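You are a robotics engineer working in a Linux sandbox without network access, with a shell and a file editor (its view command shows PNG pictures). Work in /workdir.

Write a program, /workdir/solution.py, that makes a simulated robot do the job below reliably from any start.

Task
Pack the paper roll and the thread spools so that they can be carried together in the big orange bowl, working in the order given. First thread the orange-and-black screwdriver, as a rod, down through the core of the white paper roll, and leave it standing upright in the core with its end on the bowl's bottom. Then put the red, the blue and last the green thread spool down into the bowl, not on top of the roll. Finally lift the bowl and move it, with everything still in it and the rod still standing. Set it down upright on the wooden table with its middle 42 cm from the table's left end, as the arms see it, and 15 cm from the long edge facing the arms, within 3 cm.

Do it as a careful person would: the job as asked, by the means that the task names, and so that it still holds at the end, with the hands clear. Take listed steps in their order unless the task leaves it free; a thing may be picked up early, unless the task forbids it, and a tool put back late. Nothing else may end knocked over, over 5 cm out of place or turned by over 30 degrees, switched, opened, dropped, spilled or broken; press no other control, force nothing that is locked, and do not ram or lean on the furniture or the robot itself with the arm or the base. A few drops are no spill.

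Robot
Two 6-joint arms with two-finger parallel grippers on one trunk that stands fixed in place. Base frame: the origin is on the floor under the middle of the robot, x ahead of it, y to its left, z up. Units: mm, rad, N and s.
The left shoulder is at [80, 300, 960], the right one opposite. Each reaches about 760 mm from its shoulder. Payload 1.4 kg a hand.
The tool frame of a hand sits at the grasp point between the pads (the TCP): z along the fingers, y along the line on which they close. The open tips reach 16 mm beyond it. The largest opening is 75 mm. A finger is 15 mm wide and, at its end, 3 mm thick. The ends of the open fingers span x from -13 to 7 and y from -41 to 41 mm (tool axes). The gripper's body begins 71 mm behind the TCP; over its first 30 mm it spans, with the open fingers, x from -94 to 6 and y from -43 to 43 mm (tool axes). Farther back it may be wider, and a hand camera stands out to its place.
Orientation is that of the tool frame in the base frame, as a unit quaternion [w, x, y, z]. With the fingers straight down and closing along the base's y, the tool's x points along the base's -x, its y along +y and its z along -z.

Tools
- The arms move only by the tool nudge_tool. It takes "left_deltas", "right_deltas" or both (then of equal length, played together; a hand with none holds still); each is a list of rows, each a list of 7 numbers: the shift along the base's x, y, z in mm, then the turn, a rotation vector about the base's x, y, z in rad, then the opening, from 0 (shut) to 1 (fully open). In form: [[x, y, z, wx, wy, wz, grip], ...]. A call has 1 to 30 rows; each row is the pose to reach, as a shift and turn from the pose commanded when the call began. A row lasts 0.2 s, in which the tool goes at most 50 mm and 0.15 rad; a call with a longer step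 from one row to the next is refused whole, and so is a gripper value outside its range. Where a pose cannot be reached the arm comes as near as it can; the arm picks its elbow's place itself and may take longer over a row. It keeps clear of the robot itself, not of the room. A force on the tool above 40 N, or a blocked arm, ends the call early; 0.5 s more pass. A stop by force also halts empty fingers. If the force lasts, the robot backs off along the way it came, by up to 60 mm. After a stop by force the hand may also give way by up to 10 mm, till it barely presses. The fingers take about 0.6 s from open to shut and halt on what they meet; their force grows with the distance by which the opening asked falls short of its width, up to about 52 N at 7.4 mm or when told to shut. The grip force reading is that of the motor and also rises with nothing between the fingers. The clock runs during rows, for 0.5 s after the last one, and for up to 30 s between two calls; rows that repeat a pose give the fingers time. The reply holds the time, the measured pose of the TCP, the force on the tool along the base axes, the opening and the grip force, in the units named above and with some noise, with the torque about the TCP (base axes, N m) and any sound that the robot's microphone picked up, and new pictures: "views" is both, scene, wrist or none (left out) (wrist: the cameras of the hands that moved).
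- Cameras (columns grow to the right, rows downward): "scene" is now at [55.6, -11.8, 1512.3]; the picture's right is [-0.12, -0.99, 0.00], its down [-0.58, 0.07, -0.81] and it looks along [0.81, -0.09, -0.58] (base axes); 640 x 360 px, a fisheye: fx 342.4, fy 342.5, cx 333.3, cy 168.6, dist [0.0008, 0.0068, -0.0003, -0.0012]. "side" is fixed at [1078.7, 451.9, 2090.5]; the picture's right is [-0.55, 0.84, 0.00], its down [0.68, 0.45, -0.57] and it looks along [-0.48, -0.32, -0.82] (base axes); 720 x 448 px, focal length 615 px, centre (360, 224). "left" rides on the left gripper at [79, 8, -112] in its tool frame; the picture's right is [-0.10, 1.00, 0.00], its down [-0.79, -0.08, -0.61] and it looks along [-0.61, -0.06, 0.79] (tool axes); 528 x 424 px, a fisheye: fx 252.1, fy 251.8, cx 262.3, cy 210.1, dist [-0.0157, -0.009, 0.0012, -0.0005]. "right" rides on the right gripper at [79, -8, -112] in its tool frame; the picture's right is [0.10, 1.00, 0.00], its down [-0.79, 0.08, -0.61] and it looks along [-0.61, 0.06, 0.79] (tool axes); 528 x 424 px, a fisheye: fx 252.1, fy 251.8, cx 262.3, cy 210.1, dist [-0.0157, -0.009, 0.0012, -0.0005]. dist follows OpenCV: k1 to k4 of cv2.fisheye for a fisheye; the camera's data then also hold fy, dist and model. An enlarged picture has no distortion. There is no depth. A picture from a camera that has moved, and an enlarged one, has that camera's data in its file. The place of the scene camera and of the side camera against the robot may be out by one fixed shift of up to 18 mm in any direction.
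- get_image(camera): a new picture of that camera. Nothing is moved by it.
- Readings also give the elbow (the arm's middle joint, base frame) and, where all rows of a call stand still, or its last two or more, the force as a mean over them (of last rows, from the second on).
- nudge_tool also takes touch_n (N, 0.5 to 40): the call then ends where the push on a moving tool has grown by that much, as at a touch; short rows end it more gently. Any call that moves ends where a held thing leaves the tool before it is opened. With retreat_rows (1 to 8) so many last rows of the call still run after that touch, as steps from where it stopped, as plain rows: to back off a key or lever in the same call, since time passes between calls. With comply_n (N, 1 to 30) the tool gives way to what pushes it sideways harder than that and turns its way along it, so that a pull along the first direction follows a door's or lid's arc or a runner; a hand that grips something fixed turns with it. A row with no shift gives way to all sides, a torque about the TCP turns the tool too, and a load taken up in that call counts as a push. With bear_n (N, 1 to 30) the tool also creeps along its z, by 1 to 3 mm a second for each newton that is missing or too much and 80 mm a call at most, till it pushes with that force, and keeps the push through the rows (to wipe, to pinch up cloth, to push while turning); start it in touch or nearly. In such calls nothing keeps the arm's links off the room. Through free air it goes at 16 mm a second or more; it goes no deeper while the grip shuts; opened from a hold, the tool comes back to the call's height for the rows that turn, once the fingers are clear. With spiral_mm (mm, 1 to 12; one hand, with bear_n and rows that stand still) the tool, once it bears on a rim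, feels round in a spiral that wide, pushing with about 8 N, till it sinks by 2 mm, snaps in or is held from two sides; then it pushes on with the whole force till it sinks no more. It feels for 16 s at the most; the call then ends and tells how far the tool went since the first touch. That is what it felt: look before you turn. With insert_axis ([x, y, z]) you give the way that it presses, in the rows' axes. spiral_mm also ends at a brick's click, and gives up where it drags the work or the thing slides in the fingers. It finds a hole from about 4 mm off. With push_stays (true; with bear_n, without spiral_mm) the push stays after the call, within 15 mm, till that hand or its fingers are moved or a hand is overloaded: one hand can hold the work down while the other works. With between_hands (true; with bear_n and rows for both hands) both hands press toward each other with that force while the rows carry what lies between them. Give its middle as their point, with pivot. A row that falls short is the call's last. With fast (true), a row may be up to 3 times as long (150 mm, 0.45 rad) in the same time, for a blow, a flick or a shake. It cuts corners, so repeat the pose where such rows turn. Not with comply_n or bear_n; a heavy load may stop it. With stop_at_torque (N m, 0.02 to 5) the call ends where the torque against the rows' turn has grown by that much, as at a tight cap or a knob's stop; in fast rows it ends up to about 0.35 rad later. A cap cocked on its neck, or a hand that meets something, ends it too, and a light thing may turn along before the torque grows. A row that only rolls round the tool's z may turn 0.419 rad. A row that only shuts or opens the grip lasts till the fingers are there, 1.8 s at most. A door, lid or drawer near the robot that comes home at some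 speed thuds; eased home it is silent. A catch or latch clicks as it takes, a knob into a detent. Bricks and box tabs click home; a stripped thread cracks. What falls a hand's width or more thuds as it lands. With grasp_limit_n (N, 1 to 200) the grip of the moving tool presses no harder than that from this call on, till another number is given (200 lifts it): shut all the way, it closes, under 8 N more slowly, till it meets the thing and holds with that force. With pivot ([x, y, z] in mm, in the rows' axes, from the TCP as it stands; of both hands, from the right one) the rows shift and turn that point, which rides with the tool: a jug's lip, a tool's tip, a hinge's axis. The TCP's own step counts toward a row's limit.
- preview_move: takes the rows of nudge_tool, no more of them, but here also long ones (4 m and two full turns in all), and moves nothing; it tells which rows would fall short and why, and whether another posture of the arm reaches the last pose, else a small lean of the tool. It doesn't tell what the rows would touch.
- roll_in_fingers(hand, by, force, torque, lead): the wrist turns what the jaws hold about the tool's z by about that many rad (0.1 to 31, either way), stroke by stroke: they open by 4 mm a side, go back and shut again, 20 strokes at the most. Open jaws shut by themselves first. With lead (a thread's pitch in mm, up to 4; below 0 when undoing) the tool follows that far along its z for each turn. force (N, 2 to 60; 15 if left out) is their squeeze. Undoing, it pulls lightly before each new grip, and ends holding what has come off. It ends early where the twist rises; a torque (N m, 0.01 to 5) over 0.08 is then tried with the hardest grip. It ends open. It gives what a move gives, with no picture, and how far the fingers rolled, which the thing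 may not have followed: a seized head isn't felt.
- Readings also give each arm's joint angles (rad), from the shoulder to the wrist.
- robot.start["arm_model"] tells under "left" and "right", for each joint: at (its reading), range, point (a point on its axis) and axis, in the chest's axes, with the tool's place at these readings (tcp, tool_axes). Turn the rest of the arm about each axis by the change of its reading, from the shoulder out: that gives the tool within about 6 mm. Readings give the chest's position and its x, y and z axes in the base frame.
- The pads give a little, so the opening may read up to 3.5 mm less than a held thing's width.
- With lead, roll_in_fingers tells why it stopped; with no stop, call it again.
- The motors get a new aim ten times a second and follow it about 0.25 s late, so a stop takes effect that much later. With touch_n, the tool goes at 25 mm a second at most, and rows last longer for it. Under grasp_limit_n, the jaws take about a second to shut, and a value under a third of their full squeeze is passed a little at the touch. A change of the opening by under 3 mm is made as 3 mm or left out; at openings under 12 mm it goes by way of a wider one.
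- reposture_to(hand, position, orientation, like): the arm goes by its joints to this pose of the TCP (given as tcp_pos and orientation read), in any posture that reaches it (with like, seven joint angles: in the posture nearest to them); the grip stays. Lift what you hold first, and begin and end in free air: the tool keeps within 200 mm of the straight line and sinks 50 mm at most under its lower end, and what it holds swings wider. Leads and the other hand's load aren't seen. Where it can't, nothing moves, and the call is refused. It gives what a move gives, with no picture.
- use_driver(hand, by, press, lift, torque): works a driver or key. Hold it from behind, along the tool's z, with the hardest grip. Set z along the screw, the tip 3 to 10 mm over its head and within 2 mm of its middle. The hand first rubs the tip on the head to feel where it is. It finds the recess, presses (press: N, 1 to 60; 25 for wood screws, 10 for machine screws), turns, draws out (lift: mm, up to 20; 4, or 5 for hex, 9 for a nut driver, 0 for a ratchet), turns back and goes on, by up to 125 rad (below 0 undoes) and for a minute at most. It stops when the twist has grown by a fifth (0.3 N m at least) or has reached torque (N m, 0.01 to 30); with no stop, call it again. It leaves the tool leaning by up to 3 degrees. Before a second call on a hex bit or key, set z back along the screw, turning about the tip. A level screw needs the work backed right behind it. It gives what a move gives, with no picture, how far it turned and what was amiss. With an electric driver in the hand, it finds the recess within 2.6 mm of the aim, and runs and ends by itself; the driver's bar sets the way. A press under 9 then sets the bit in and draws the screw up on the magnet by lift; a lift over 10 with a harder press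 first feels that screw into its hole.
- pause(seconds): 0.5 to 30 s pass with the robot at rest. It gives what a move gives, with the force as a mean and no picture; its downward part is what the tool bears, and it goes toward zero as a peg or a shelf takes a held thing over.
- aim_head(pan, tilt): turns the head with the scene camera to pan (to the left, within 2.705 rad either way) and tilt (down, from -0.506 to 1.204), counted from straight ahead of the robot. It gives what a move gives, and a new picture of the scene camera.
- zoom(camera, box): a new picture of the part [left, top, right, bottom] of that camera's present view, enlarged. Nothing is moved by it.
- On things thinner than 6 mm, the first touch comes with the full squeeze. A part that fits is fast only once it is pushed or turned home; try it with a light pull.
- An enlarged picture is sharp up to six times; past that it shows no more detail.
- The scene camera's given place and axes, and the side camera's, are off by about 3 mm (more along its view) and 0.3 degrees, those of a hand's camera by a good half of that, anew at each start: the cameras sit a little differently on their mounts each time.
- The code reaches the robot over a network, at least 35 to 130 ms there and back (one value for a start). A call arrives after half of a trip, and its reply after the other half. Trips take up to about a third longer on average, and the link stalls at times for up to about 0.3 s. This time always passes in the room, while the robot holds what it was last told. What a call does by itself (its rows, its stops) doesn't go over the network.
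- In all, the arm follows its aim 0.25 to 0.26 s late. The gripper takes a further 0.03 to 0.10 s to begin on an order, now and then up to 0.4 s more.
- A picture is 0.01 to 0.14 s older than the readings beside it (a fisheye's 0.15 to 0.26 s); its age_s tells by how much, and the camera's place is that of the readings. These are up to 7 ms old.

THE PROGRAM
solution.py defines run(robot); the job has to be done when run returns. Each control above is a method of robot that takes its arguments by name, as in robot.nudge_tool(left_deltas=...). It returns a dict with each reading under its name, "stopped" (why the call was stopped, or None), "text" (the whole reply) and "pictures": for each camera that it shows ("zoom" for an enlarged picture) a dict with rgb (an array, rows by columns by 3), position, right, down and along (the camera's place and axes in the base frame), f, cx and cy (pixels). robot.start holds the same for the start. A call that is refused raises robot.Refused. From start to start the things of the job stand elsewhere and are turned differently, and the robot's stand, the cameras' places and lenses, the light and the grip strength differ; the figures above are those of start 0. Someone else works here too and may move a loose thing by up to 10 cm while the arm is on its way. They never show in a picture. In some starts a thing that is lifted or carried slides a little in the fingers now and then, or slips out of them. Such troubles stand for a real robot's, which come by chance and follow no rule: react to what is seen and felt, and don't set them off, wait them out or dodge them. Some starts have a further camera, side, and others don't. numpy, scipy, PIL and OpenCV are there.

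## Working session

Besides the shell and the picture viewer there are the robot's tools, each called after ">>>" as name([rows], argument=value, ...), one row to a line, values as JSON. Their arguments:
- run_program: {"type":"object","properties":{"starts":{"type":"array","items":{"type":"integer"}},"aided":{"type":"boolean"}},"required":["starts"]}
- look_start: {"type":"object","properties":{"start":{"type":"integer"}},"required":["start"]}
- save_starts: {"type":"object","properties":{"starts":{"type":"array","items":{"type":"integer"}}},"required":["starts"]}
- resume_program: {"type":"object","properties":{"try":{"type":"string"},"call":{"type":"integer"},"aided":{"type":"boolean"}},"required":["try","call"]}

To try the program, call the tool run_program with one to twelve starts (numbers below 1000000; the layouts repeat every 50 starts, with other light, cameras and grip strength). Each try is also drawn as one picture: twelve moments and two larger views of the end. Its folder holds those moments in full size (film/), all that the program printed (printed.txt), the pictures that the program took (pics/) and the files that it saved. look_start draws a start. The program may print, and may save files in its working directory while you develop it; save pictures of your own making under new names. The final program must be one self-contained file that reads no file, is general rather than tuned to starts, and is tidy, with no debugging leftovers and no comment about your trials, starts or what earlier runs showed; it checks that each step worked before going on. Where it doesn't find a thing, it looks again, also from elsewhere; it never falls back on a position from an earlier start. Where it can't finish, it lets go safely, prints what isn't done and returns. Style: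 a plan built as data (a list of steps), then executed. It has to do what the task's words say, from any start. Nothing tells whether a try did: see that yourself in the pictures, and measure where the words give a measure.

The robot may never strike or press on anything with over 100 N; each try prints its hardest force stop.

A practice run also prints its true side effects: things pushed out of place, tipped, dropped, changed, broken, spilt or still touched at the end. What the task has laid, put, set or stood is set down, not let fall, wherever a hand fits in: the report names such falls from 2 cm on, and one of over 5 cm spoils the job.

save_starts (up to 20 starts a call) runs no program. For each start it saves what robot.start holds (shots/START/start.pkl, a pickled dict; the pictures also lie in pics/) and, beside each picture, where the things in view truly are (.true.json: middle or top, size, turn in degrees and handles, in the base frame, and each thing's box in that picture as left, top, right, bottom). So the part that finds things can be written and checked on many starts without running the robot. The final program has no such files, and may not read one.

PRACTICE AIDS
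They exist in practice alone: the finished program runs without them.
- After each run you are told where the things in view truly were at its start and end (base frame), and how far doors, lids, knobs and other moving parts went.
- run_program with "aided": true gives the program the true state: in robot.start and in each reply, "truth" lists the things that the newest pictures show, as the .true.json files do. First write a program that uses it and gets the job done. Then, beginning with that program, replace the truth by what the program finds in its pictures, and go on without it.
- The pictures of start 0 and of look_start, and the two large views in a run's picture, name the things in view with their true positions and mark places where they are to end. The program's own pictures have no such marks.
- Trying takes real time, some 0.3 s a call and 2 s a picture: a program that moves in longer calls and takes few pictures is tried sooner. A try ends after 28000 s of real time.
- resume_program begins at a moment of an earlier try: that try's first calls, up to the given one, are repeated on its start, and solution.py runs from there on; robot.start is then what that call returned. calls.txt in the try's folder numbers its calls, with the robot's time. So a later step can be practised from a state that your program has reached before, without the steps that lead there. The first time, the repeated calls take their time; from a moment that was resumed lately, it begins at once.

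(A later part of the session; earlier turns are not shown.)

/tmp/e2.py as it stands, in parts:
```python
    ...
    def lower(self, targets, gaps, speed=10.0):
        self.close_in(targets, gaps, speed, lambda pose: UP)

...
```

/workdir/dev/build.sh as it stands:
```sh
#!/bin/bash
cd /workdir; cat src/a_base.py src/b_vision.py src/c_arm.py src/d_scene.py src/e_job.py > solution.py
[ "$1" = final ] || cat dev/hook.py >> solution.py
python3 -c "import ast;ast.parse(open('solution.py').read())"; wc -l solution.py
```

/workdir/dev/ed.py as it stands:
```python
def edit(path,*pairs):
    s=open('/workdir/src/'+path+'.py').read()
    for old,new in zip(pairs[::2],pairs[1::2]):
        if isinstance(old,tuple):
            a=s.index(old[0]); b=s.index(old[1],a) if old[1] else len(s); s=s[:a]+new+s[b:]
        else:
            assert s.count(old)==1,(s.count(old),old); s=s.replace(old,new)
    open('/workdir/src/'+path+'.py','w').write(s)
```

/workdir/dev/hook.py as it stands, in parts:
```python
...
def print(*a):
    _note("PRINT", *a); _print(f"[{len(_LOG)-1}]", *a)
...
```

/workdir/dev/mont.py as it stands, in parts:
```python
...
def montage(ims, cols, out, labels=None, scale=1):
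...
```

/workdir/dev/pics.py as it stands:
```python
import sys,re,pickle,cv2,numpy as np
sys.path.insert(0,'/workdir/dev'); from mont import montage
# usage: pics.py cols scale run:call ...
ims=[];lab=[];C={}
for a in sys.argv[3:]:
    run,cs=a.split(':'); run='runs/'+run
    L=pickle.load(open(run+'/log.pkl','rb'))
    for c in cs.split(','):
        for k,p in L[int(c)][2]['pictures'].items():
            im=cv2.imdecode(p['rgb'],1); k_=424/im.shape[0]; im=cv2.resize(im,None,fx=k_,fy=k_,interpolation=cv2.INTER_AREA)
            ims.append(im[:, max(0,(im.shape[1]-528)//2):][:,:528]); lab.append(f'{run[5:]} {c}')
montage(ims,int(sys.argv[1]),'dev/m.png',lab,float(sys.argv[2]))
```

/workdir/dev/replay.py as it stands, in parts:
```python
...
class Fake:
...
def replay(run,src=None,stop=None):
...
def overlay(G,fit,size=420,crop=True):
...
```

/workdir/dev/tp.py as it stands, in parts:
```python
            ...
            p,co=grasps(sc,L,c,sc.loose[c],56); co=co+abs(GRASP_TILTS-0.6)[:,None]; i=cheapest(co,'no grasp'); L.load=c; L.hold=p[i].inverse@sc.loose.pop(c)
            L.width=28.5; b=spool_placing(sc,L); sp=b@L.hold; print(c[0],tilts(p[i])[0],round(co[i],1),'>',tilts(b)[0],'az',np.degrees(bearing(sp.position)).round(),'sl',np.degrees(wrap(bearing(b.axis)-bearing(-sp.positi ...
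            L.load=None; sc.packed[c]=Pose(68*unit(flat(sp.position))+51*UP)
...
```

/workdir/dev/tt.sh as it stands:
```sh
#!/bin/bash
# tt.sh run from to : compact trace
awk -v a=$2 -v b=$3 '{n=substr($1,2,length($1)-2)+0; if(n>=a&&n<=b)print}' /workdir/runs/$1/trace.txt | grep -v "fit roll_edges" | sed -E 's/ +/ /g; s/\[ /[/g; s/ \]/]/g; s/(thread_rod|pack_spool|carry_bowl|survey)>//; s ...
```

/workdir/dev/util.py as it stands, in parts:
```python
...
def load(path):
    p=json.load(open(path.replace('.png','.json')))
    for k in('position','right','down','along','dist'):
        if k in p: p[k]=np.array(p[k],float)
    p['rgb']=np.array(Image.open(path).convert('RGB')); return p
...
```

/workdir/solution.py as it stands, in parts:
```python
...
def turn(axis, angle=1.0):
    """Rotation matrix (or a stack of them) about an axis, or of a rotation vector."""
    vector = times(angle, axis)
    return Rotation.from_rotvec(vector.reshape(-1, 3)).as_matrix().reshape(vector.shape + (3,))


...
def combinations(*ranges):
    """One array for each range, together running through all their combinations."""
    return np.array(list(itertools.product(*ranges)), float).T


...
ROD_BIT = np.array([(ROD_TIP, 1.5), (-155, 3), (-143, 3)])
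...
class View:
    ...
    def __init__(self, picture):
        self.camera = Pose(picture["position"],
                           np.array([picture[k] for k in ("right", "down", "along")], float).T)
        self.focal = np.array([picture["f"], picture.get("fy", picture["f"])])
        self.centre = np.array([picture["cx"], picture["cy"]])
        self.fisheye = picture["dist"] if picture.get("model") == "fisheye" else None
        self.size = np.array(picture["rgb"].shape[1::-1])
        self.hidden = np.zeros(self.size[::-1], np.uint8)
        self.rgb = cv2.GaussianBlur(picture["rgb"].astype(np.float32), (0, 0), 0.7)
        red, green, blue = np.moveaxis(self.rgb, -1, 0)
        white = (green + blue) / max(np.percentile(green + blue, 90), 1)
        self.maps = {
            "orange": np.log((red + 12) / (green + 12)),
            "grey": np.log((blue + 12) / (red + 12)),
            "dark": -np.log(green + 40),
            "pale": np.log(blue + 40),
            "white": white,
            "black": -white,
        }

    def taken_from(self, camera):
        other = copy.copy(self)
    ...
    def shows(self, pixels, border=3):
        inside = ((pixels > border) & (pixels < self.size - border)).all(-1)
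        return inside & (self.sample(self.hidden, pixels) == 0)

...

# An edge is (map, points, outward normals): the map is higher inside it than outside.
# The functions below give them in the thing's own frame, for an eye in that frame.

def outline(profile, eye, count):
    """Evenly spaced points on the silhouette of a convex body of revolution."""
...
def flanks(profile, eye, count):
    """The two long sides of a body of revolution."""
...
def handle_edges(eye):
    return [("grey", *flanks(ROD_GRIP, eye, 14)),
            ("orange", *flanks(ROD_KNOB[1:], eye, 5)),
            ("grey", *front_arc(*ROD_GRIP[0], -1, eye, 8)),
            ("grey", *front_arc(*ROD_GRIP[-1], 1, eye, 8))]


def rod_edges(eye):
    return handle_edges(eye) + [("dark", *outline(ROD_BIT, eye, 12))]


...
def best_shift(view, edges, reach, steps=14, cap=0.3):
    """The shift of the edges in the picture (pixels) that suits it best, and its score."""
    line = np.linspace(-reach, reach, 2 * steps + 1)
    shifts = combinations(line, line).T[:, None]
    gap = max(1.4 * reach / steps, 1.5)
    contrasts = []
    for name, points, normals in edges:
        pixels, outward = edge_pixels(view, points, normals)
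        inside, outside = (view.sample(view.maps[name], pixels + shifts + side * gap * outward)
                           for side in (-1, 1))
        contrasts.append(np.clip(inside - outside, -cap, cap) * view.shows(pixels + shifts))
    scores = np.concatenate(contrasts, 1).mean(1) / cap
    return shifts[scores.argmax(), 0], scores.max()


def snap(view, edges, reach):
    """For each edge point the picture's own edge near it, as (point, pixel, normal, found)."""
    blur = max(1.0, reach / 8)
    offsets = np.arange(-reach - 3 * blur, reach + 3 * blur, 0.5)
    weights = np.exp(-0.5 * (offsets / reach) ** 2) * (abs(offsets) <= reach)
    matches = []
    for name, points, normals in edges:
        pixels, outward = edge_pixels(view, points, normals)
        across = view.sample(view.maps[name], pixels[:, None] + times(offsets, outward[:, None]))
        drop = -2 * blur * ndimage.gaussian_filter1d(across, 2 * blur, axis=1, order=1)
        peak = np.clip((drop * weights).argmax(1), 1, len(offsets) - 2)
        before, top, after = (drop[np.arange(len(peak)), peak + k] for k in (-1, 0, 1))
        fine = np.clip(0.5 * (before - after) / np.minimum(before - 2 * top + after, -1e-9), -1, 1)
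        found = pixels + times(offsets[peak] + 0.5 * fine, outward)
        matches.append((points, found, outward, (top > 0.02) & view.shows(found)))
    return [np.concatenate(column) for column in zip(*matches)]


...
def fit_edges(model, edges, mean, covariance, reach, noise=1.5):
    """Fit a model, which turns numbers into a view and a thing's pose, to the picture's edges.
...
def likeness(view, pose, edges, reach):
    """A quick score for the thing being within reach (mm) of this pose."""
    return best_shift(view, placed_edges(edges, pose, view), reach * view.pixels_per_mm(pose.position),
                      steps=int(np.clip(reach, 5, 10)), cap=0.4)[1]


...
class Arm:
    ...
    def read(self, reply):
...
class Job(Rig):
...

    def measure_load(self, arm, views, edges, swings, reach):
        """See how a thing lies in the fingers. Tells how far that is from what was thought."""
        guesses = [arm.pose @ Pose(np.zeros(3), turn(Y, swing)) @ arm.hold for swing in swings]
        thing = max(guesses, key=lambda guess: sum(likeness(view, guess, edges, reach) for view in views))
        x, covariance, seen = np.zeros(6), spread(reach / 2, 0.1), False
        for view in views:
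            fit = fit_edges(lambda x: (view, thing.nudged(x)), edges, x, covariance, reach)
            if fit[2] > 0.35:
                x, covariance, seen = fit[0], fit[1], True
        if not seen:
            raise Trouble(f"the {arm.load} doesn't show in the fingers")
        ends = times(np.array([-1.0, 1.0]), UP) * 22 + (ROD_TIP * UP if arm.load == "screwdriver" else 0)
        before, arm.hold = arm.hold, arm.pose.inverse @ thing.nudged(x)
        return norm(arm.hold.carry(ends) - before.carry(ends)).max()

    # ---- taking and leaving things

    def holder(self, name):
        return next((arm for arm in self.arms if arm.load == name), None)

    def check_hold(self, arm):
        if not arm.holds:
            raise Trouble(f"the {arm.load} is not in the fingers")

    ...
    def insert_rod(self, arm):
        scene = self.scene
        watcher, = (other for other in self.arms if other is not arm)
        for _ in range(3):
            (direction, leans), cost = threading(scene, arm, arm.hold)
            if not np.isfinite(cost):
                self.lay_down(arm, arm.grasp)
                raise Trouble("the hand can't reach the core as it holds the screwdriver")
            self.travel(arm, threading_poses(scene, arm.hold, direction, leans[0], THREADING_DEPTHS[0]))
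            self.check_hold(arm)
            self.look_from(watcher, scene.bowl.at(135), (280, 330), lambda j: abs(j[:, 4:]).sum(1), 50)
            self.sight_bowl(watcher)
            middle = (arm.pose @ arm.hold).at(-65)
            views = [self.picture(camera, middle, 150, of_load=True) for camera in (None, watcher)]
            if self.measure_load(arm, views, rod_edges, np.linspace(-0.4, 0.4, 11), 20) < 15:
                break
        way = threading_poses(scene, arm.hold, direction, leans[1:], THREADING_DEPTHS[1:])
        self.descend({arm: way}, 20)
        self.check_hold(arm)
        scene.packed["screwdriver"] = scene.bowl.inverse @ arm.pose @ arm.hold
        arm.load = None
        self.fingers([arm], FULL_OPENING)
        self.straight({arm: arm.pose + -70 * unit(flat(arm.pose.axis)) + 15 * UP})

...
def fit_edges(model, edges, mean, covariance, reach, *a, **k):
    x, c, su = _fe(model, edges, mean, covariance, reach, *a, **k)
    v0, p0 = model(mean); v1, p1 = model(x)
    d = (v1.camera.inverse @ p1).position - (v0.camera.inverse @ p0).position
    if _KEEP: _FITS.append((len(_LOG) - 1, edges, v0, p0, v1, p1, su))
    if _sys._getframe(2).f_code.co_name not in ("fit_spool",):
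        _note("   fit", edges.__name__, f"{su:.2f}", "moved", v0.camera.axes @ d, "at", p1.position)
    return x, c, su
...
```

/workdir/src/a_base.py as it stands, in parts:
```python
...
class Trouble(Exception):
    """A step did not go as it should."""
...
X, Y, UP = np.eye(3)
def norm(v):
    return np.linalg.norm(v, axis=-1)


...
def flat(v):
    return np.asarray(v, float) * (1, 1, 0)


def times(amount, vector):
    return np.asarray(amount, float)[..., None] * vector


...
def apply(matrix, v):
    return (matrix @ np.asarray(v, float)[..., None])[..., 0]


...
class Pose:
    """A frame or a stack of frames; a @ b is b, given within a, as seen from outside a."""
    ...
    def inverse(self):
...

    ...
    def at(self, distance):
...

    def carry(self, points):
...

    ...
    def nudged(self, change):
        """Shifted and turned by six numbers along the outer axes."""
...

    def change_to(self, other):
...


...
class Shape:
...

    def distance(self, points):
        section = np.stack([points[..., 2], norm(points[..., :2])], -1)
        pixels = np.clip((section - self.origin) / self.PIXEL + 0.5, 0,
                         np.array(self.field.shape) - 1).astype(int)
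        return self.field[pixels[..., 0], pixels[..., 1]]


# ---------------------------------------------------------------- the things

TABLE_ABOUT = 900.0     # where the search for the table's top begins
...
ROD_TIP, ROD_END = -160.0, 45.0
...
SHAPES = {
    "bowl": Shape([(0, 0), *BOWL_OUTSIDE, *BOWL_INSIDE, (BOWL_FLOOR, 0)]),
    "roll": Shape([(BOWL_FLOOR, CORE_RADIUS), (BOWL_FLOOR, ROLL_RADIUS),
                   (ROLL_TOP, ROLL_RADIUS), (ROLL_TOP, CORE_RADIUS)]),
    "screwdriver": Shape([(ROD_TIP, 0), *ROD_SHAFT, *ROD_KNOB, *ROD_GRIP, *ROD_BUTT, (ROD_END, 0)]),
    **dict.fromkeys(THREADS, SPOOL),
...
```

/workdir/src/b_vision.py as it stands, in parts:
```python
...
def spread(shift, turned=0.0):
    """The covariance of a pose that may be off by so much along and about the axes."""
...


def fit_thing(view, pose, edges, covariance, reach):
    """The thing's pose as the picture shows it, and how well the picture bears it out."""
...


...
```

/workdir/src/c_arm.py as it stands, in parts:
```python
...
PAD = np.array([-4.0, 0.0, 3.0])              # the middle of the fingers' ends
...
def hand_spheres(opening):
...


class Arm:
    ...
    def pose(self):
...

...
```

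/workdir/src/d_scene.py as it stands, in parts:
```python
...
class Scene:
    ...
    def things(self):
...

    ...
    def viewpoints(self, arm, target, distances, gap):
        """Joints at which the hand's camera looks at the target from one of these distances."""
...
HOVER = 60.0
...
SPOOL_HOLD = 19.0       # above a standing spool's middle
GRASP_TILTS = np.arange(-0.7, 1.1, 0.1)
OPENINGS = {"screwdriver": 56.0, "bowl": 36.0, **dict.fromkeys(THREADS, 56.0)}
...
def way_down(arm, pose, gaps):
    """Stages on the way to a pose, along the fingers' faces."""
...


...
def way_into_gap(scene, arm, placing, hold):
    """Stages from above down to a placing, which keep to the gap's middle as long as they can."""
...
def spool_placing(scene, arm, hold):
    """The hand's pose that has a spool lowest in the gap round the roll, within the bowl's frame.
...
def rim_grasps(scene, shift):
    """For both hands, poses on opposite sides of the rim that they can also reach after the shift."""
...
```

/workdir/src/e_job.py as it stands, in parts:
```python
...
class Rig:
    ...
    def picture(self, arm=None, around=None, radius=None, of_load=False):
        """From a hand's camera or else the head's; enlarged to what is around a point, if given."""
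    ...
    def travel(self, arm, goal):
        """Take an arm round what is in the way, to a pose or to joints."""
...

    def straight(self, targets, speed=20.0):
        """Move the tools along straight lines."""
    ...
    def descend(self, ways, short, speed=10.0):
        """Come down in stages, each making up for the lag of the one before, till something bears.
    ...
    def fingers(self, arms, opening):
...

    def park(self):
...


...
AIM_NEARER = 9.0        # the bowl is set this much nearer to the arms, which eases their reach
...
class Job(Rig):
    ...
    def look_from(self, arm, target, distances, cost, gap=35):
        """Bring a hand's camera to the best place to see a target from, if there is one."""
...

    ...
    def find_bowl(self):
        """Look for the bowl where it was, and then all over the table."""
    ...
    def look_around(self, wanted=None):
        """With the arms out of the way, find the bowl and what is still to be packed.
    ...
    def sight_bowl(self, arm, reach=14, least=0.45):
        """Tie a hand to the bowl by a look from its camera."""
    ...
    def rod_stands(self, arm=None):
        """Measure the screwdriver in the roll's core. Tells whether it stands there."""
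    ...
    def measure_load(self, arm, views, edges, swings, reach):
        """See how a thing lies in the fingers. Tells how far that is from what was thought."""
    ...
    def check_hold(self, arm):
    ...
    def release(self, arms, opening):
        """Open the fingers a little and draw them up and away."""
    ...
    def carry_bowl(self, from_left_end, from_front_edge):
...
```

```bash
cd /workdir; cat > /tmp/e.py <<'EOF'
import sys; sys.path.insert(0,'dev')
from ed import edit
edit('d_scene',
'''SPOOL_HOLD = 19.0       # above a standing spool's middle
''','''SPOOL_HOLD = 19.0       # above a standing spool's middle
SPOOL_PAD = np.array([-1.5, 0.0, 6.0])  # a spool held so near the fingers' ends goes deepest
''',
'''    target, sides = thing.position, np.linspace(-0.3, 0.3, 7)
''','''    target, pad, sides = thing.position, PAD, np.linspace(-0.3, 0.3, 7)
''',
'''        target, sides = target + SPOOL_HOLD * UP, np.zeros(1)
''','''        target, pad, sides = target + SPOOL_HOLD * UP, SPOOL_PAD, np.zeros(1)
''',
'''apply(axes, PAD), axes)
    hand = hand_spheres(opening)''','''apply(axes, pad), axes)
    hand = hand_spheres(opening)''')
edit('e_job',
'''        ends = times(np.array([-1.0, 1.0]), UP) * 22 + (ROD_TIP * UP if arm.load == "screwdriver" else 0)
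        before, arm.hold = arm.hold, arm.pose.inverse @ thing.nudged(x)
        return norm(arm.hold.carry(ends) - before.carry(ends)).max()
''','''        skin = SHAPES[arm.load].skin
        before, arm.hold = arm.hold, arm.pose.inverse @ thing.nudged(x)
        return norm(arm.hold.carry(skin) - before.carry(skin)).max()
''',
'''            costs = costs + abs(GRASP_TILTS - 0.6)[:, None]
''','''            placing_tilt = np.interp(norm(scene.bowl.position - arm.base), (560, 660), (0.6, 0.8))
            costs = costs + abs(GRASP_TILTS - placing_tilt)[:, None]
''',
'''            placing = spool_placing(scene, arm)
            self.travel(arm, way_into_gap(scene, arm, scene.bowl @ placing)[0])
''','''            placing = spool_placing(scene, arm, arm.hold)
            self.travel(arm, way_into_gap(scene, arm, scene.bowl @ placing, arm.hold)[0])
''',
'''            if self.measure_load(arm, [view], spool_edges, np.linspace(-0.6, 0.6, 7), 10) < 5:
                break
        way = way_into_gap(scene, arm, scene.bowl @ placing)
''','''            if self.measure_load(arm, [view], spool_edges, np.linspace(-0.6, 0.6, 7), 10) < 5:
                break
        way = way_into_gap(scene, arm, scene.bowl @ spool_placing(scene, arm, arm.hold), arm.hold)
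        self.travel(arm, way[0])
''',
('    def carry_bowl','    def attempt'), '''    def carry_bowl(self, from_left_end, from_front_edge):
        scene, table = self.scene, self.scene.table
        goal = table.corner + from_left_end * table.rightward + (from_front_edge - AIM_NEARER) * table.inward
        self.look_around()
        if not self.bowl_lifted or norm(scene.bowl.position - goal) > PLACE_TOLERANCE:
            self.take_bowl(goal)
            self.lift_bowl()
            for left in range(int(norm(goal - scene.bowl.position) / CARRY_STRIDE) + 1, 0, -1):
                way = flat(goal - scene.bowl.position)
                self.move_bowl(goal - way + way / left + CARRY_HEIGHT * UP, 14)
            self.put_bowl_down(goal)
            self.look_around()
        if norm(scene.bowl.position - goal) > PLACE_TOLERANCE:
            raise Trouble("the bowl is not at its place")
        self.check_rod()

    def take_bowl(self, goal):
        """Take the bowl by its rim with both hands."""
        scene = self.scene
        holds = dict(zip(self.arms, rim_grasps(scene, goal - scene.bowl.position)))
        for arm, hold in holds.items():
            arm.opening = OPENINGS["bowl"]
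            self.travel(arm, way_down(arm, scene.bowl @ hold, HOVER))
        for arm in self.arms:
            self.sight_bowl(arm)
        self.descend({arm: way_down(arm, scene.bowl @ hold, [40, 22, 8, 0]) for arm, hold in holds.items()}, 6)
        self.fingers(self.arms, 0)
        for arm in self.arms:
            arm.load, arm.hold, arm.grasp = "bowl", arm.pose.inverse @ scene.bowl, arm.pose
        for arm in self.arms:
            self.check_hold(arm)

    def lift_bowl(self):
        scene = self.scene
        for _ in range(3):
            self.move_bowl(flat(scene.bowl.position) + (scene.table.height + CARRY_HEIGHT) * UP, 8)
            if scene.bowl.position[2] > scene.table.height + 0.6 * CARRY_HEIGHT:
                self.bowl_lifted = True
                return
        raise Trouble("the bowl doesn't come off the table")

    def held_bowl(self):
        """The bowl's pose as the hands tell it."""
        left, right = (arm.pose @ arm.hold for arm in self.arms)
        return left.nudged(left.change_to(right) / 2)

    def hands_for(self, place):
        """The hands' poses, placed to each other as they took the bowl, that have it at a place."""
        moved = np.mean([arm.pose.position - arm.grasp.position for arm in self.arms], 0)
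        return {arm: arm.grasp + (moved + place - self.held_bowl().position) for arm in self.arms}

    def move_bowl(self, place, speed):
        """Move the held bowl, and see how it then hangs in the fingers."""
        scene = self.scene
        self.straight(self.hands_for(place), speed)
        view = self.picture(None, self.held_bowl().at(55), 160, of_load=True)
        bowl, support = fit_thing(view, self.held_bowl(), scene.bowl_edges, spread(6, (0.1, 0.1, 0)), 20)
        if support < 0.35:
            raise Trouble("the bowl doesn't show in the fingers")
        scene.bowl = bowl
        for arm in self.arms:
            arm.hold = arm.pose.inverse @ bowl
        for arm in self.arms:
            self.check_hold(arm)
            risen = arm.hold.inverse.position[2] - (arm.grasp.position[2] - scene.table.height)
            if risen > MOST_SLIDE or bowl.lean > 0.1:
                raise Trouble("the bowl has slid in the fingers")

    def put_bowl_down(self, place):
        ways = {arm: pose + times([16, 7, 1, -4], UP) for arm, pose in self.hands_for(place).items()}
        self.descend(ways, np.inf, 5)
        self.scene.bowl = Pose(flat(self.held_bowl().position) + place[2] * UP)
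        self.release(self.arms, OPENINGS["bowl"])

''',
'''        self.park()
        self.find_bowl()
        if not self.rod_stands():
            arm = self.arms[0]
            self.look_from(arm, scene.bowl.at(140), (280, 330), lambda j: abs(j[:, 4:]).sum(1), 50)
            if not self.rod_stands(arm):
                del scene.packed["screwdriver"]
                raise Trouble("the screwdriver doesn't stand in the core")
''','''        self.park()
        self.find_bowl()
        self.check_rod()

    def check_rod(self):
        """Make sure that the screwdriver stands in the core, by a closer look if need be."""
        if self.rod_stands():
            return
        for arm in self.arms:
            self.face_rod(arm)
            stands = self.rod_stands(arm)
            self.park()
            if stands:
                return
        self.scene.packed.pop("screwdriver", None)
        raise Trouble("the screwdriver doesn't stand in the core")

    def face_rod(self, arm):
        """Bring a hand's camera to where it sees the bowl and what is above the roll."""
        self.look_from(arm, self.scene.bowl.at(135), (280, 330), lambda j: abs(j[:, 4:]).sum(1), 50)
        self.sight_bowl(arm)
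''',
'''            self.look_from(watcher, scene.bowl.at(135), (280, 330), lambda j: abs(j[:, 4:]).sum(1), 50)
            self.sight_bowl(watcher)
''','''            self.face_rod(watcher)
''',
'''AIM_NEARER = 9.0        # the bowl is set this much nearer to the arms, which eases their reach
CARRY_HEIGHT = 36.0
''','''AIM_NEARER = 9.0        # the bowl is set this much nearer to the arms, which eases their reach
PLACE_TOLERANCE = 13.0
CARRY_HEIGHT = 34.0
CARRY_STRIDE = 80.0     # the bowl is looked at after each such stretch
MOST_SLIDE = 10.0       # of its wall in the fingers
''',
'''it can be tried again."""
''' if False else '''and can be tried again."""

''','''and can be tried again."""

    bowl_lifted = False

''')
edit('a_base','ATTEMPTS = 4','ATTEMPTS = 6')
EOF
python3 /tmp/e.py; sed -i 's/spool_placing(sc,L)/spool_placing(sc,L,L.hold)/' dev/tp.py; dev/build.sh
```

```text
1823 solution.py
```

>>> run_program(starts=[4,6,7,8])

```text
start 4: the program ran to its end; ended at 362 s after 191 calls; force stops 0; side effects: none; picture: runs/011_start4/film.png
truly, at the start (base frame, mm): cross screwdriver middle [436.0, -276.0, 915.0], turned -14.0 degrees; mixbowl top [577.0, -50.0, 907.0], turned 90.0 degrees; red thread spool middle [682.0, 370.0, 922.0], turned 1.0 degrees; plastic bowl middle [577.0, -50.0, 951.0], turned 90.0 degrees; blue thread spool middle [431.0, 234.0, 922.0], turned -145.0 degrees; green thread spool middle [421.0, 151.0, 922.0], turned -105.0 degrees; table edge top [485.0, -450.0, 900.0], turned 90.0 degrees; toilet roll middle [577.0, -50.0, 956.0], turned 90.0 degrees
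truly, at the end (base frame, mm): cross screwdriver middle [517.0, 86.0, 1007.0], turned -142.0 degrees; mixbowl top [505.0, 80.0, 907.0], turned 93.0 degrees; red thread spool middle [448.0, 116.0, 952.0], turned -43.0 degrees; plastic bowl middle [505.0, 80.0, 951.0], turned 93.0 degrees; blue thread spool middle [473.0, 138.0, 950.0], turned -146.0 degrees; green thread spool middle [441.0, 59.0, 952.0], turned -26.0 degrees; table edge top [485.0, -450.0, 900.0], turned 90.0 degrees
truly, parts that move: soda maker head slides from 0 (shut) to 90 (open) mm: 89.2 at the start, 89.2 to 89.2 on the way, 89.2 at the end; spinner lid turns from 0 (shut) to 100 (open) degrees: -0 at the start, -0 to -0 on the way, -0 at the end; spinner basket turns from 0 (shut) to 360 (open) degrees: 0 at the start, 0 to 0 on the way, 0 at the end
[191] Done.

start 6: the program ran to its end; ended at 413 s after 217 calls; force stops 0; side effects: none; picture: runs/011_start6/film.png
truly, at the start (base frame, mm): cross screwdriver middle [488.0, -328.0, 915.0], turned 176.0 degrees; mixbowl top [550.0, -149.0, 907.0], turned 90.0 degrees; red thread spool middle [515.0, 227.0, 922.0], turned -91.0 degrees; plastic bowl middle [550.0, -149.0, 951.0], turned 90.0 degrees; blue thread spool middle [563.0, 167.0, 922.0], turned 99.0 degrees; green thread spool middle [509.0, 277.0, 922.0], turned 31.0 degrees; table edge top [535.0, -500.0, 900.0], turned 90.0 degrees; toilet roll middle [550.0, -149.0, 956.0], turned 90.0 degrees
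truly, at the end (base frame, mm): cross screwdriver middle [565.0, 31.0, 1008.0], turned -179.0 degrees; mixbowl top [551.0, 31.0, 907.0], turned 92.0 degrees; red thread spool middle [501.0, 73.0, 951.0], turned -67.0 degrees; plastic bowl middle [551.0, 31.0, 951.0], turned 92.0 degrees; blue thread spool middle [485.0, 39.0, 953.0], turned 113.0 degrees; green thread spool middle [527.0, 94.0, 953.0], turned 6.0 degrees; table edge top [535.0, -500.0, 900.0], turned 90.0 degrees
truly, parts that move: frother button slides from 0 (shut) to 3 (open) mm: -0 at the start, -0 to -0 on the way, -0 at the end
[35] stand the screwdriver in the roll's core: the screwdriver is no longer where it was
[76] stand the screwdriver in the roll's core: the screwdriver doesn't show in the fingers
[217] Done.

start 7: the program ran to its end; ended at 379 s after 192 calls; force stops 0; side effects: none; picture: runs/011_start7/film.png
truly, at the start (base frame, mm): cross screwdriver middle [583.0, -257.0, 915.0], turned 4.0 degrees; red thread spool middle [542.0, 264.0, 922.0], turned -15.0 degrees; plastic bowl middle [568.0, -50.0, 951.0], turned 90.0 degrees; blue thread spool middle [646.0, 118.0, 922.0], turned -138.0 degrees; green thread spool middle [480.0, 125.0, 922.0], turned 116.0 degrees; table edge top [485.0, -450.0, 900.0], turned 90.0 degrees; toilet roll middle [568.0, -50.0, 956.0], turned 90.0 degrees
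truly, at the end (base frame, mm): cross screwdriver middle [509.0, 86.0, 1007.0], turned -163.0 degrees; mixbowl top [497.0, 80.0, 907.0], turned 89.0 degrees; red thread spool middle [446.0, 123.0, 952.0], turned 2.0 degrees; plastic bowl middle [497.0, 80.0, 951.0], turned 89.0 degrees; blue thread spool middle [431.0, 88.0, 953.0], turned -112.0 degrees; green thread spool middle [477.0, 144.0, 954.0], turned 123.0 degrees; table edge top [485.0, -450.0, 900.0], turned 90.0 degrees
truly, parts that move: frother button slides from 0 (shut) to 3 (open) mm: -0 at the start, -0 to -0 on the way, -0 at the end; spinner lid turns from 0 (shut) to 100 (open) degrees: -0 at the start, -0 to -0 on the way, -0 at the end; spinner crank turns from 0 (shut) to 360 (open) degrees: -0 at the start, -0 to -0 on the way, -0 at the end; spinner basket turns from 0 (shut) to 360 (open) degrees: 0 at the start, 0 to 0 on the way, 0 at the end
[192] Done.

start 8: the program ran to its end; ended at 37 s after 41 calls; force stops 0; side effects: none; picture: runs/011_start8/film.png
truly, at the start (base frame, mm): cross screwdriver middle [541.0, -318.0, 915.0], turned -149.0 degrees; red thread spool middle [648.0, 426.0, 922.0], turned 44.0 degrees; plastic bowl middle [550.0, 2.0, 951.0], turned 90.0 degrees; blue thread spool middle [552.0, 158.0, 922.0], turned 35.0 degrees; green thread spool middle [572.0, 402.0, 922.0], turned 80.0 degrees; table edge top [535.0, -450.0, 900.0], turned 90.0 degrees; toilet roll middle [550.0, 2.0, 956.0], turned 90.0 degrees
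truly, at the end (base frame, mm): cross screwdriver middle [541.0, -318.0, 915.0], turned -149.0 degrees; red thread spool middle [648.0, 426.0, 922.0], turned 44.0 degrees; plastic bowl middle [550.0, 2.0, 951.0], turned 90.0 degrees; blue thread spool middle [552.0, 158.0, 922.0], turned 35.0 degrees; green thread spool middle [572.0, 402.0, 922.0], turned 80.0 degrees; table edge top [535.0, -450.0, 900.0], turned 90.0 degrees
[11] find the table and the bowl: the left hand doesn't see the bowl where it should be
[17] find the table and the bowl: the left hand doesn't see the bowl where it should be
[23] find the table and the bowl: the left hand doesn't see the bowl where it should be
[29] find the table and the bowl: the left hand doesn't see the bowl where it should be
[35] find the table and the bowl: the left hand doesn't see the bowl where it should be
[41] find the table and the bowl: the left hand doesn't see the bowl where it should be
[41] Not done: find the table and the bowl; stand the screwdriver in the roll's core; put the red spool into the bowl; put the blue spool into the bowl; put the green spool into the bowl; carry the bowl to its place
```

```bash
cd /workdir; dev/tt.sh 011_start8 0 18 200; python3 dev/replay.py runs/011_start8 11 17 23
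```

```text
[1] attempt>survey l:8 p[303. 300.4 1023.2] F[-2.6 0. -3.7] w74.9 miss [-0.1 0.4 -1.8] 
[2] attempt>survey l:13 p[246.9 533.2 1061.3] F[-0.8 -3.2 -3.3] w74.9 
[3] attempt>survey r:9 p[307.2 -299.7 1020.7] F[0.7 -0.6 -1.5] w74.9 miss [1. 0.5 -4.3] 
[4] attempt>survey r:14 p[244.8 -534.2 1063.8] F[-1. 2.7 -2.8] w74.9 
[5] attempt>find_bowl>aim_head aim_head 
[5] fit edges 1.00 moved [-12.7 9.3 1.7] at [557.3 9.3 901.7]
[6] attempt>find_bowl>bowl_near zoom scene 
[6] fit edges 0.79 moved [-2.8 -1.1 5.5] at [554.5 8.2 905.5]
[6] fit edges 0.78 moved [-0.1 0.1 0.1] at [554.5 8.2 905.5]
[7] attempt>aim_head aim_head 
[8] attempt>look_around>find_bowl>bowl_near zoom scene 
[8] fit edges 0.75 moved [0. -0. 0.] at [554.5 8.2 905.5]
[8] fit edges 0.75 moved [-0. 0. -0.] at [554.5 8.2 905.5]
[9] attempt>look_around>outlooks zoom scene 
[10] attempt>look_around>outlooks zoom scene 
[10] fit rod_edges 0.39 moved [-3.6 -6.1 -0.2] at [587.9 -287.1 920.9]
[11] attempt>sight_bowl get_image left 
[11] fit edges 0.00 moved [0. 0. 0.] at [554.5 8.2 905.5]
[11] PRINT find the table and the bowl: the left hand doesn't see the bowl where it should be
[12] attempt>find_bowl>bowl_near zoom scene 
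[12] fit edges 0.77 moved [0.2 0.2 -0.] at [554.7 8.4 905.5]
[12] fit edges 0.77 moved [0. 0. -0.] at [554.7 8.4 905.5]
[13] attempt>aim_head aim_head 
[14] attempt>look_around>find_bowl>bowl_near zoom scene 
[14] fit edges 0.78 moved [-0. -0. 0.] at [554.7 8.4 905.5]
[14] fit edges 0.77 moved [-0. 0. -0.] at [554.6 8.4 905.5]
[15] attempt>look_around>outlooks zoom scene 
[16] attempt>look_around>outlooks zoom scene 
[16] fit rod_edges 0.45 moved [-4.1 -5.8 -0.2] at [587.6 -286.8 920.9]
[17] attempt>sight_bowl get_image left 
[17] fit edges 0.00 moved [0. 0. 0.] at [554.6 8.4 905.5]
[17] PRINT find the table and the bowl: the left hand doesn't see the bowl where it should be
[18] attempt>find_bowl>bowl_near zoom scene 
[18] fit edges 0.78 moved [0. 0. -0.] at [554.7 8.4 905.5]
[18] fit edges 0.78 moved [-0. 0. -0.] at [554.7 8.4 905.5]
```

View /workdir/dev/m.png

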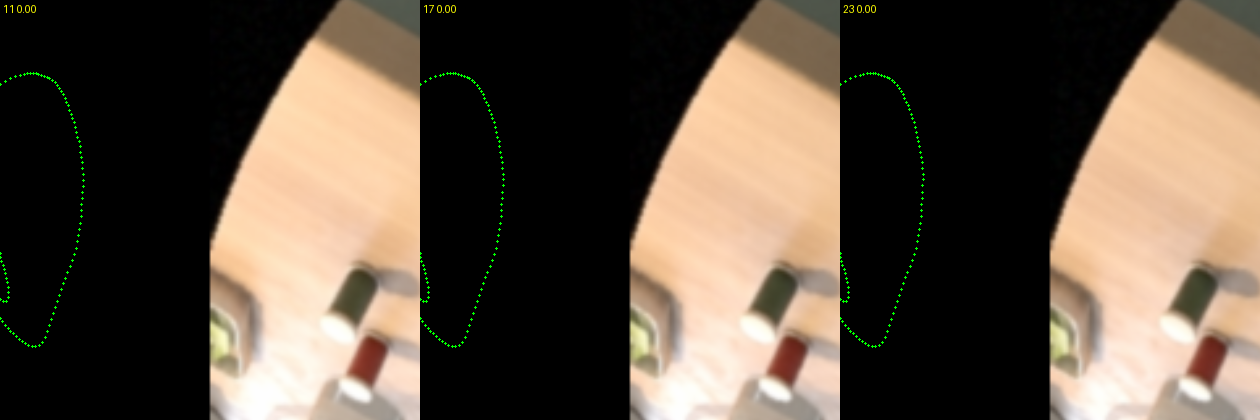

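```bash
cd /workdir; cat > /tmp/r.py <<'EOF'
import sys; sys.path.insert(0,'dev'); from replay import *
G,L=replay('runs/011_start8',stop=10); globals().update(G); J=G['JOB']; sc=J.scene
print(sc.table, sc.clutter_from, {k:v.position for k,v in sc.things.items()})
a=J.arms[0]
for gap in (55,35,20,5): print(gap,len(sc.viewpoints(a,sc.bowl.at(80),(290,350),gap)))
EOF
python3 /tmp/r.py; python3 dev/pics.py 2 1 011_start8:7,9
```

```text
[10] Table(corner=array([412.5, 504.2, 905.5]), inward=array([1., 0., 0.]), rightward=array([-0., -1., -0.])) 701.9354011086623 {'bowl': array([554.5,   8.2, 905.5]), 'blue': array([556.5, 164.6, 927.5]), 'green': array([576.3, 409.1, 927.5]), 'red': array([652.5, 432.8, 927.5]), 'screwdriver': array([ 587.9, -287.1,  920.9]), 'roll': array([554.5,   7.9, 905.5])}
[10] 55 0
[10] 35 147
[10] 20 290
[10] 5 290
```

View /workdir/dev/m.png

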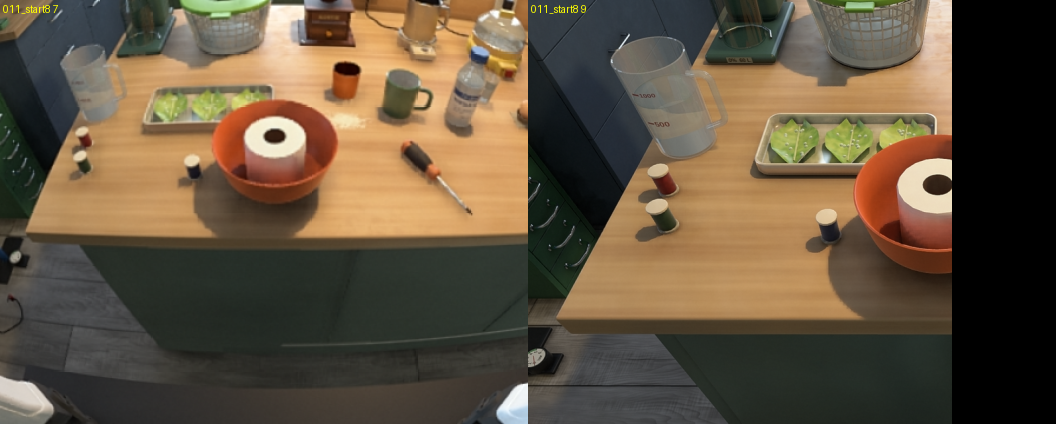

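```bash
cd /workdir; cat > /tmp/e.py <<'EOF'
import sys; sys.path.insert(0,'dev')
from ed import edit
edit('a_base',
('    def distance(self, points):','# ---------------------------------------------------------------- the things'),
'''    def distance(self, points):
        section = np.stack([points[..., 2], norm(points[..., :2])], -1)
        wanted = (section - self.origin) / self.PIXEL + 0.5
        within = np.clip(wanted, 0, np.array(self.field.shape) - 1)
        rows, columns = np.moveaxis(within.astype(int), -1, 0)
        return self.field[rows, columns] + self.PIXEL * norm(wanted - within)


''')
EOF
python3 /tmp/e.py; dev/build.sh; dev/tt.sh 011_start6 60 90 220; python3 dev/replay.py runs/011_start6 76
```

```text
1824 solution.py
[60] attempt>take_rod>look_around>outlooks zoom scene 
[60] fit rod_edges 0.62 moved [2.8 2.2 -0.1] at [520.1 -410.8 923.9]
[61] attempt>take_rod>take>travel r:30 p[504.9 -408.6 980.9] F[-11.3 -2.1 -2.9] w55.7 
[62] attempt>take_rod>take>travel r:1 p[505.2 -408.8 981.] F[-5.7 -1. -1.3] w55.7 
[63] attempt>take_rod>take zoom right 
[63] fit rod_edges 0.78 moved [-5.4 0.7 -0.9] at [517.4 -410.4 923.8]
[64] attempt>take_rod>take>descend r:6 p[506.7 -412.3 951.4] F[-0.2 0.6 0.7] w55.7 miss [0.7 -1.1 0.8] 
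[65] attempt>take_rod>take zoom right 
[65] fit rod_edges 0.78 moved [-1.3 -4.4 -0.3] at [516.7 -413.3 923.8]
[66] attempt>take_rod>take>descend r:4 p[506.2 -414.7 935.3] F[1.5 1.3 1.4] w55.7 miss [0.1 1.1 -1.3] 
[67] attempt>take_rod>take>descend r:3 p[507. -416.6 927.3] F[0.2 1.1 2.] w55.7 miss [0. -0.6 0.6] 
[68] attempt>take_rod>take>descend r:2 p[507.5 -415.4 923.2] F[0.5 0.1 2.4] w55.7 miss [0. 0.7 2.5] 
[69] attempt>take_rod>take>fingers r:2 p[505.9 -416.2 922.3] F[-5. -1. -0.4] w33.1 
[70] attempt>take_rod>take r:6 p[507.4 -415.5 977.4] F[-10.1 0.4 -3.2] w33.1 miss [0.8 0.7 -4.9] 
[71] attempt>insert_rod>travel r:30 p[545.5 -144.7 1192.9] F[-2. -1.5 -5.1] w33.1 
[72] attempt>insert_rod>travel r:1 p[545.5 -144.7 1193.1] F[-0.4 -1. -2.5] w33.1 
[73] attempt>insert_rod>face_rod>look_from>travel l:30 p[406. -18.8 1093.1] F[0.4 -0.8 0.3] w75.0 
[74] attempt>insert_rod>face_rod>sight_bowl get_image left 
[74] fit edges 0.84 moved [2.1 -2.6 0.6] at [565.4 -149.4 908.2]
[75] attempt>insert_rod zoom scene 
[76] attempt>insert_rod zoom left 
[76] fit rod_edges 0.24 moved [3.3 13.5 0.] at [568.2 -135.8 1197.1]
[76] fit rod_edges 0.28 moved [6. 1.5 -5.4] at [570.8 -147.9 1191.6]
[76] PRINT stand the screwdriver in the roll's core: the screwdriver doesn't show in the fingers
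[77] attempt>stand_aside>travel r:30 p[510.9 -410.6 998.5] F[4.9 0.4 0.5] w31.4 
[78] attempt>stand_aside>travel r:3 p[513.4 -414.9 994.2] F[-1.3 -0.7 -0.4] w31.4 
[79] attempt>stand_aside>look_around>park>travel l:30 p[244.7 534.9 1059.8] F[0. -1. -1.1] w75.0 
[80] attempt>stand_aside>look_around>find_bowl>bowl_near zoom scene 
[80] fit edges 0.79 moved [-0.2 -0.2 0.] at [565. -149.4 908.4]
[80] fit edges 0.80 moved [-0. -0. 0.] at [565. -149.4 908.4]
[81] attempt>stand_aside>look_around>outlooks zoom scene 
[82] attempt>insert_rod>travel r:30 p[535.9 -145. 1192.4] F[5.6 2.7 3.7] w31.4 
[83] attempt>insert_rod>face_rod>look_from>travel l:30 p[404.8 -18.7 1093.6] F[2.5 -2.1 2.1] w75.0 
[84] attempt>insert_rod>face_rod>sight_bowl get_image left 
[84] fit edges 0.85 moved [0.1 -0.7 -0.] at [565. -149.6 908.3]
[85] attempt>insert_rod zoom scene 
[86] attempt>insert_rod zoom left 
[86] fit rod_edges 0.48 moved [0. 0.6 -0.7] at [554.7 -148.3 1199.2]
[86] fit rod_edges 0.50 moved [0.4 -0.2 -0.3] at [555.1 -148.5 1198.9]
[87] attempt>insert_rod>travel r:5 p[534. -149.7 1204.] F[0.9 1.5 -0.9] w31.4 
[88] attempt>insert_rod>face_rod>sight_bowl get_image left 
[88] fit edges 0.85 moved [0. -0.3 -0.1] at [565. -149.5 908.3]
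[89] attempt>insert_rod zoom scene 
[90] attempt>insert_rod zoom left 
[90] fit rod_edges 0.56 moved [0.9 -0.6 -0.3] at [553.6 -151.3 1209.3]
[90] fit rod_edges 0.46 moved [-0.6 0.3 0.5] at [553. -151. 1209.8]
```

View /workdir/dev/m.png

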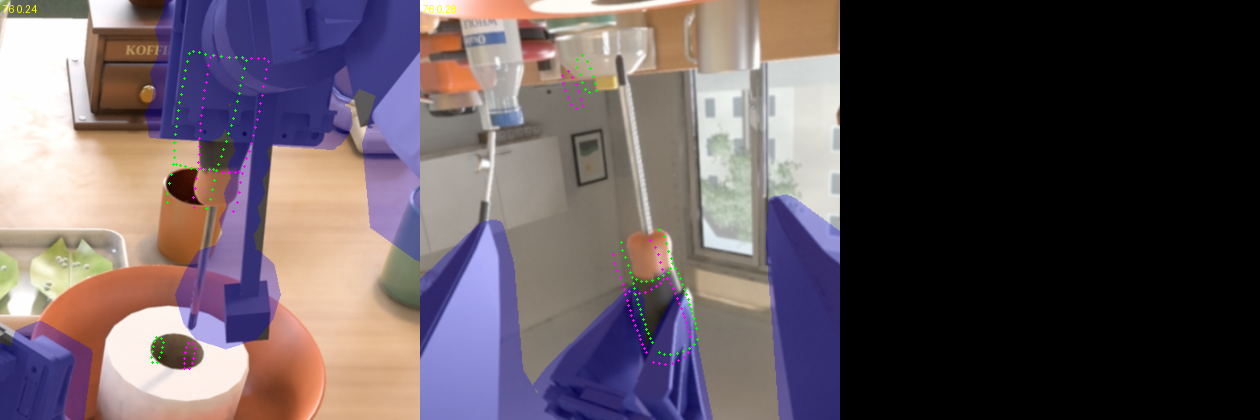

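```bash
cd /workdir; for r in 010_start1 010_start2 010_start3 011_start4 011_start7; do grep "insert_rod zoom" runs/$r/trace.txt | head -2 | awk -v r=$r '{printf "%s ", $1} END{print r}'; done; python3 dev/pics.py 4 0.62 011_start6:65,75,76,86 $(for r in 010_start1 010_start2 010_start3 011_start4; do echo $r:$(grep "insert_rod zoom" runs/$r/trace.txt | head -2 | tr -d '[]' | awk '{printf "%s%s", (NR>1?",":""), $1}'); done)
```

```text
[73] [74] 010_start1
[74] [75] 010_start2
[74] [75] 010_start3
[67] [68] 011_start4
[67] [68] 011_start7
```

View /workdir/dev/m.png

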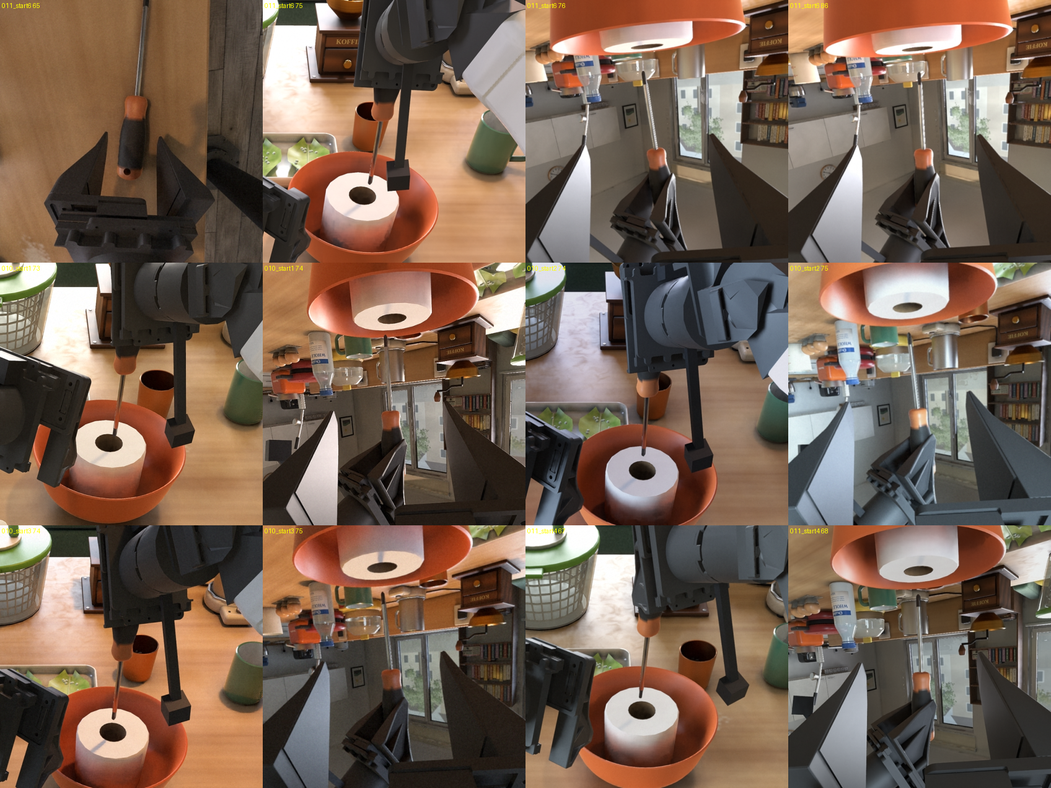

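```bash
cd /workdir; cat > /tmp/e.py <<'EOF'
import sys; sys.path.insert(0,'dev')
from ed import edit
edit('b_vision',
'''            "black": -white,
        }
''','''            "black": -white,
        }
        self.maps["either"] = self.maps["dark"]
''',
'''# An edge is (map, points, outward normals): the map is higher inside it than outside.
''','''# An edge is (map, points, outward normals): the map is higher inside it than outside,
# save for "either", which may be higher or lower.
''',
'''    return handle_edges(eye) + [("dark", *outline(ROD_BIT, eye, 12))]
''','''    return handle_edges(eye) + [("dark", *outline(ROD_BIT, eye, 12)),
                                ("either", *flanks([(-142, 3), (-62, 3)], eye, 14))]
''',
'''        contrasts.append(np.clip(inside - outside, -cap, cap) * view.shows(pixels + shifts))
''','''        contrast = abs(inside - outside) if name == "either" else inside - outside
        contrasts.append(np.clip(contrast, -cap, cap) * view.shows(pixels + shifts))
''',
'''        peak = np.clip((drop * weights)''','''        drop = abs(drop) if name == "either" else drop
        peak = np.clip((drop * weights)''')
edit('e_job',
('    def measure_load','    # ---- taking and leaving'),
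'''    def measure_load(self, arm, views, edges, swings, slides):
        """See how a thing has swung and slid in the fingers. Tells how far it is from what was thought."""
        swing, back, ahead = combinations(swings, slides, slides)
        guesses = arm.pose @ Pose(times(back, X) + times(ahead, UP), turn(Y, swing)) @ arm.hold
        thing = max(guesses, key=lambda guess: sum(likeness(view, guess, edges, 6) for view in views))
        x, covariance, seen = np.zeros(6), spread(5, 0.06), False
        for view in views:
            fit = fit_edges(lambda x: (view, thing.nudged(x)), edges, x, covariance, 6)
            if fit[2] > 0.35:
                x, covariance, seen = fit[0], fit[1], True
        if not seen:
            raise Trouble(f"the {arm.load} doesn't show in the fingers")
        skin = SHAPES[arm.load].skin
        before, arm.hold = arm.hold, arm.pose.inverse @ thing.nudged(x)
        return norm(arm.hold.carry(skin) - before.carry(skin)).max()

''',
'rod_edges, np.linspace(-0.4, 0.4, 11), 20)','rod_edges, np.linspace(-0.45, 0.45, 19), (-10, 0, 10))',
'spool_edges, np.linspace(-0.6, 0.6, 7), 10)','spool_edges, np.linspace(-0.6, 0.6, 9), (-7, 0, 7))')
EOF
python3 /tmp/e.py; dev/build.sh
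cat > dev/tm.py <<'EOF'
# re-measure the held rod in logged pictures with the present code
import sys,time; sys.path.insert(0,'dev'); from replay import *
N=types.ModuleType('new'); sys.modules['new']=N; N=N.__dict__; exec(compile(open('solution.py').read(),'new','exec'),N); N['_KEEP']=True
ims=[];lab=[]
for run in sys.argv[1:]:
    L=pickle.load(open('runs/'+run+'/log.pkl','rb')); M=types.ModuleType('sol'); sys.modules['sol']=M; G=M.__dict__
    exec(compile(open('runs/'+run+'/solution.py').read(),'sol','exec'),G); G['_KEEP']=True
    old=G['Job'].measure_load; out=[]
    def ml(self,arm,views,edges,*a):
        if arm.load!='screwdriver': raise End()
        h=arm.hold; 
        for v in views: v.maps['either']=v.maps['dark']
        t=time.time(); n=len(N['_FITS'])
        try: d=N['Job'].measure_load(self,arm,views,N['rod_edges'],np.linspace(-0.45,0.45,19),(-10,0,10))
        except N['Trouble']: d=-1
        new=(arm.pose@arm.hold).at(-160); arm.hold=h; t=time.time()-t
        if not out:
          for f in N['_FITS'][n:]: ims.append(overlay(N,f,300)); lab.append(f'{run[4:]} {f[6]:.2f}')
        out.append(1)
        try: return old(self,arm,views,edges,*a)
        finally: out.append(0); sys.stderr.write(f"{run} moved {d:.1f} sup {[round(f[6],2) for f in N['_FITS'][n:]]} new-old tip {new-(arm.pose@arm.hold).at(-160)} {t:.1f}s\n")
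    G['Job'].measure_load=ml
    try:
        with contextlib.redirect_stdout(io.StringIO()): G['run'](Fake(L))
    except End: pass
montage(ims,4,'dev/m.png',lab)
EOF
python3 dev/tm.py 010_start1 010_start2 010_start3 011_start4 011_start6 011_start7
```

```text
1830 solution.py010_start1 moved 7.0 sup [np.float64(0.74), np.float64(0.55)] new-old tip [ 0.9 -0.2  0.4] 0.7s
010_start2 moved 5.0 sup [np.float64(0.58), np.float64(0.46)] new-old tip [-1.4  0.5  0.8] 0.7s
010_start3 moved 5.8 sup [np.float64(0.7), np.float64(0.54)] new-old tip [ 0.   0.1 -0.3] 0.7s
011_start4 moved 6.9 sup [np.float64(0.6), np.float64(0.35)] new-old tip [-0.4  0.1  0.3] 0.6s
011_start6 moved 8.6 sup [np.float64(0.4), np.float64(0.68)] new-old tip [ 2.9 -6.5 -3.6] 0.6s
011_start6 moved 21.2 sup [np.float64(0.54), np.float64(0.59)] new-old tip [-1.5  0.8 -2. ] 0.6s
011_start6 moved 1.2 sup [np.float64(0.56), np.float64(0.71)] new-old tip [-1.1  1.  -0. ] 0.6s
011_start7 moved 7.4 sup [np.float64(0.75), np.float64(0.38)] new-old tip [3.9 0.  2.7] 0.6s
```

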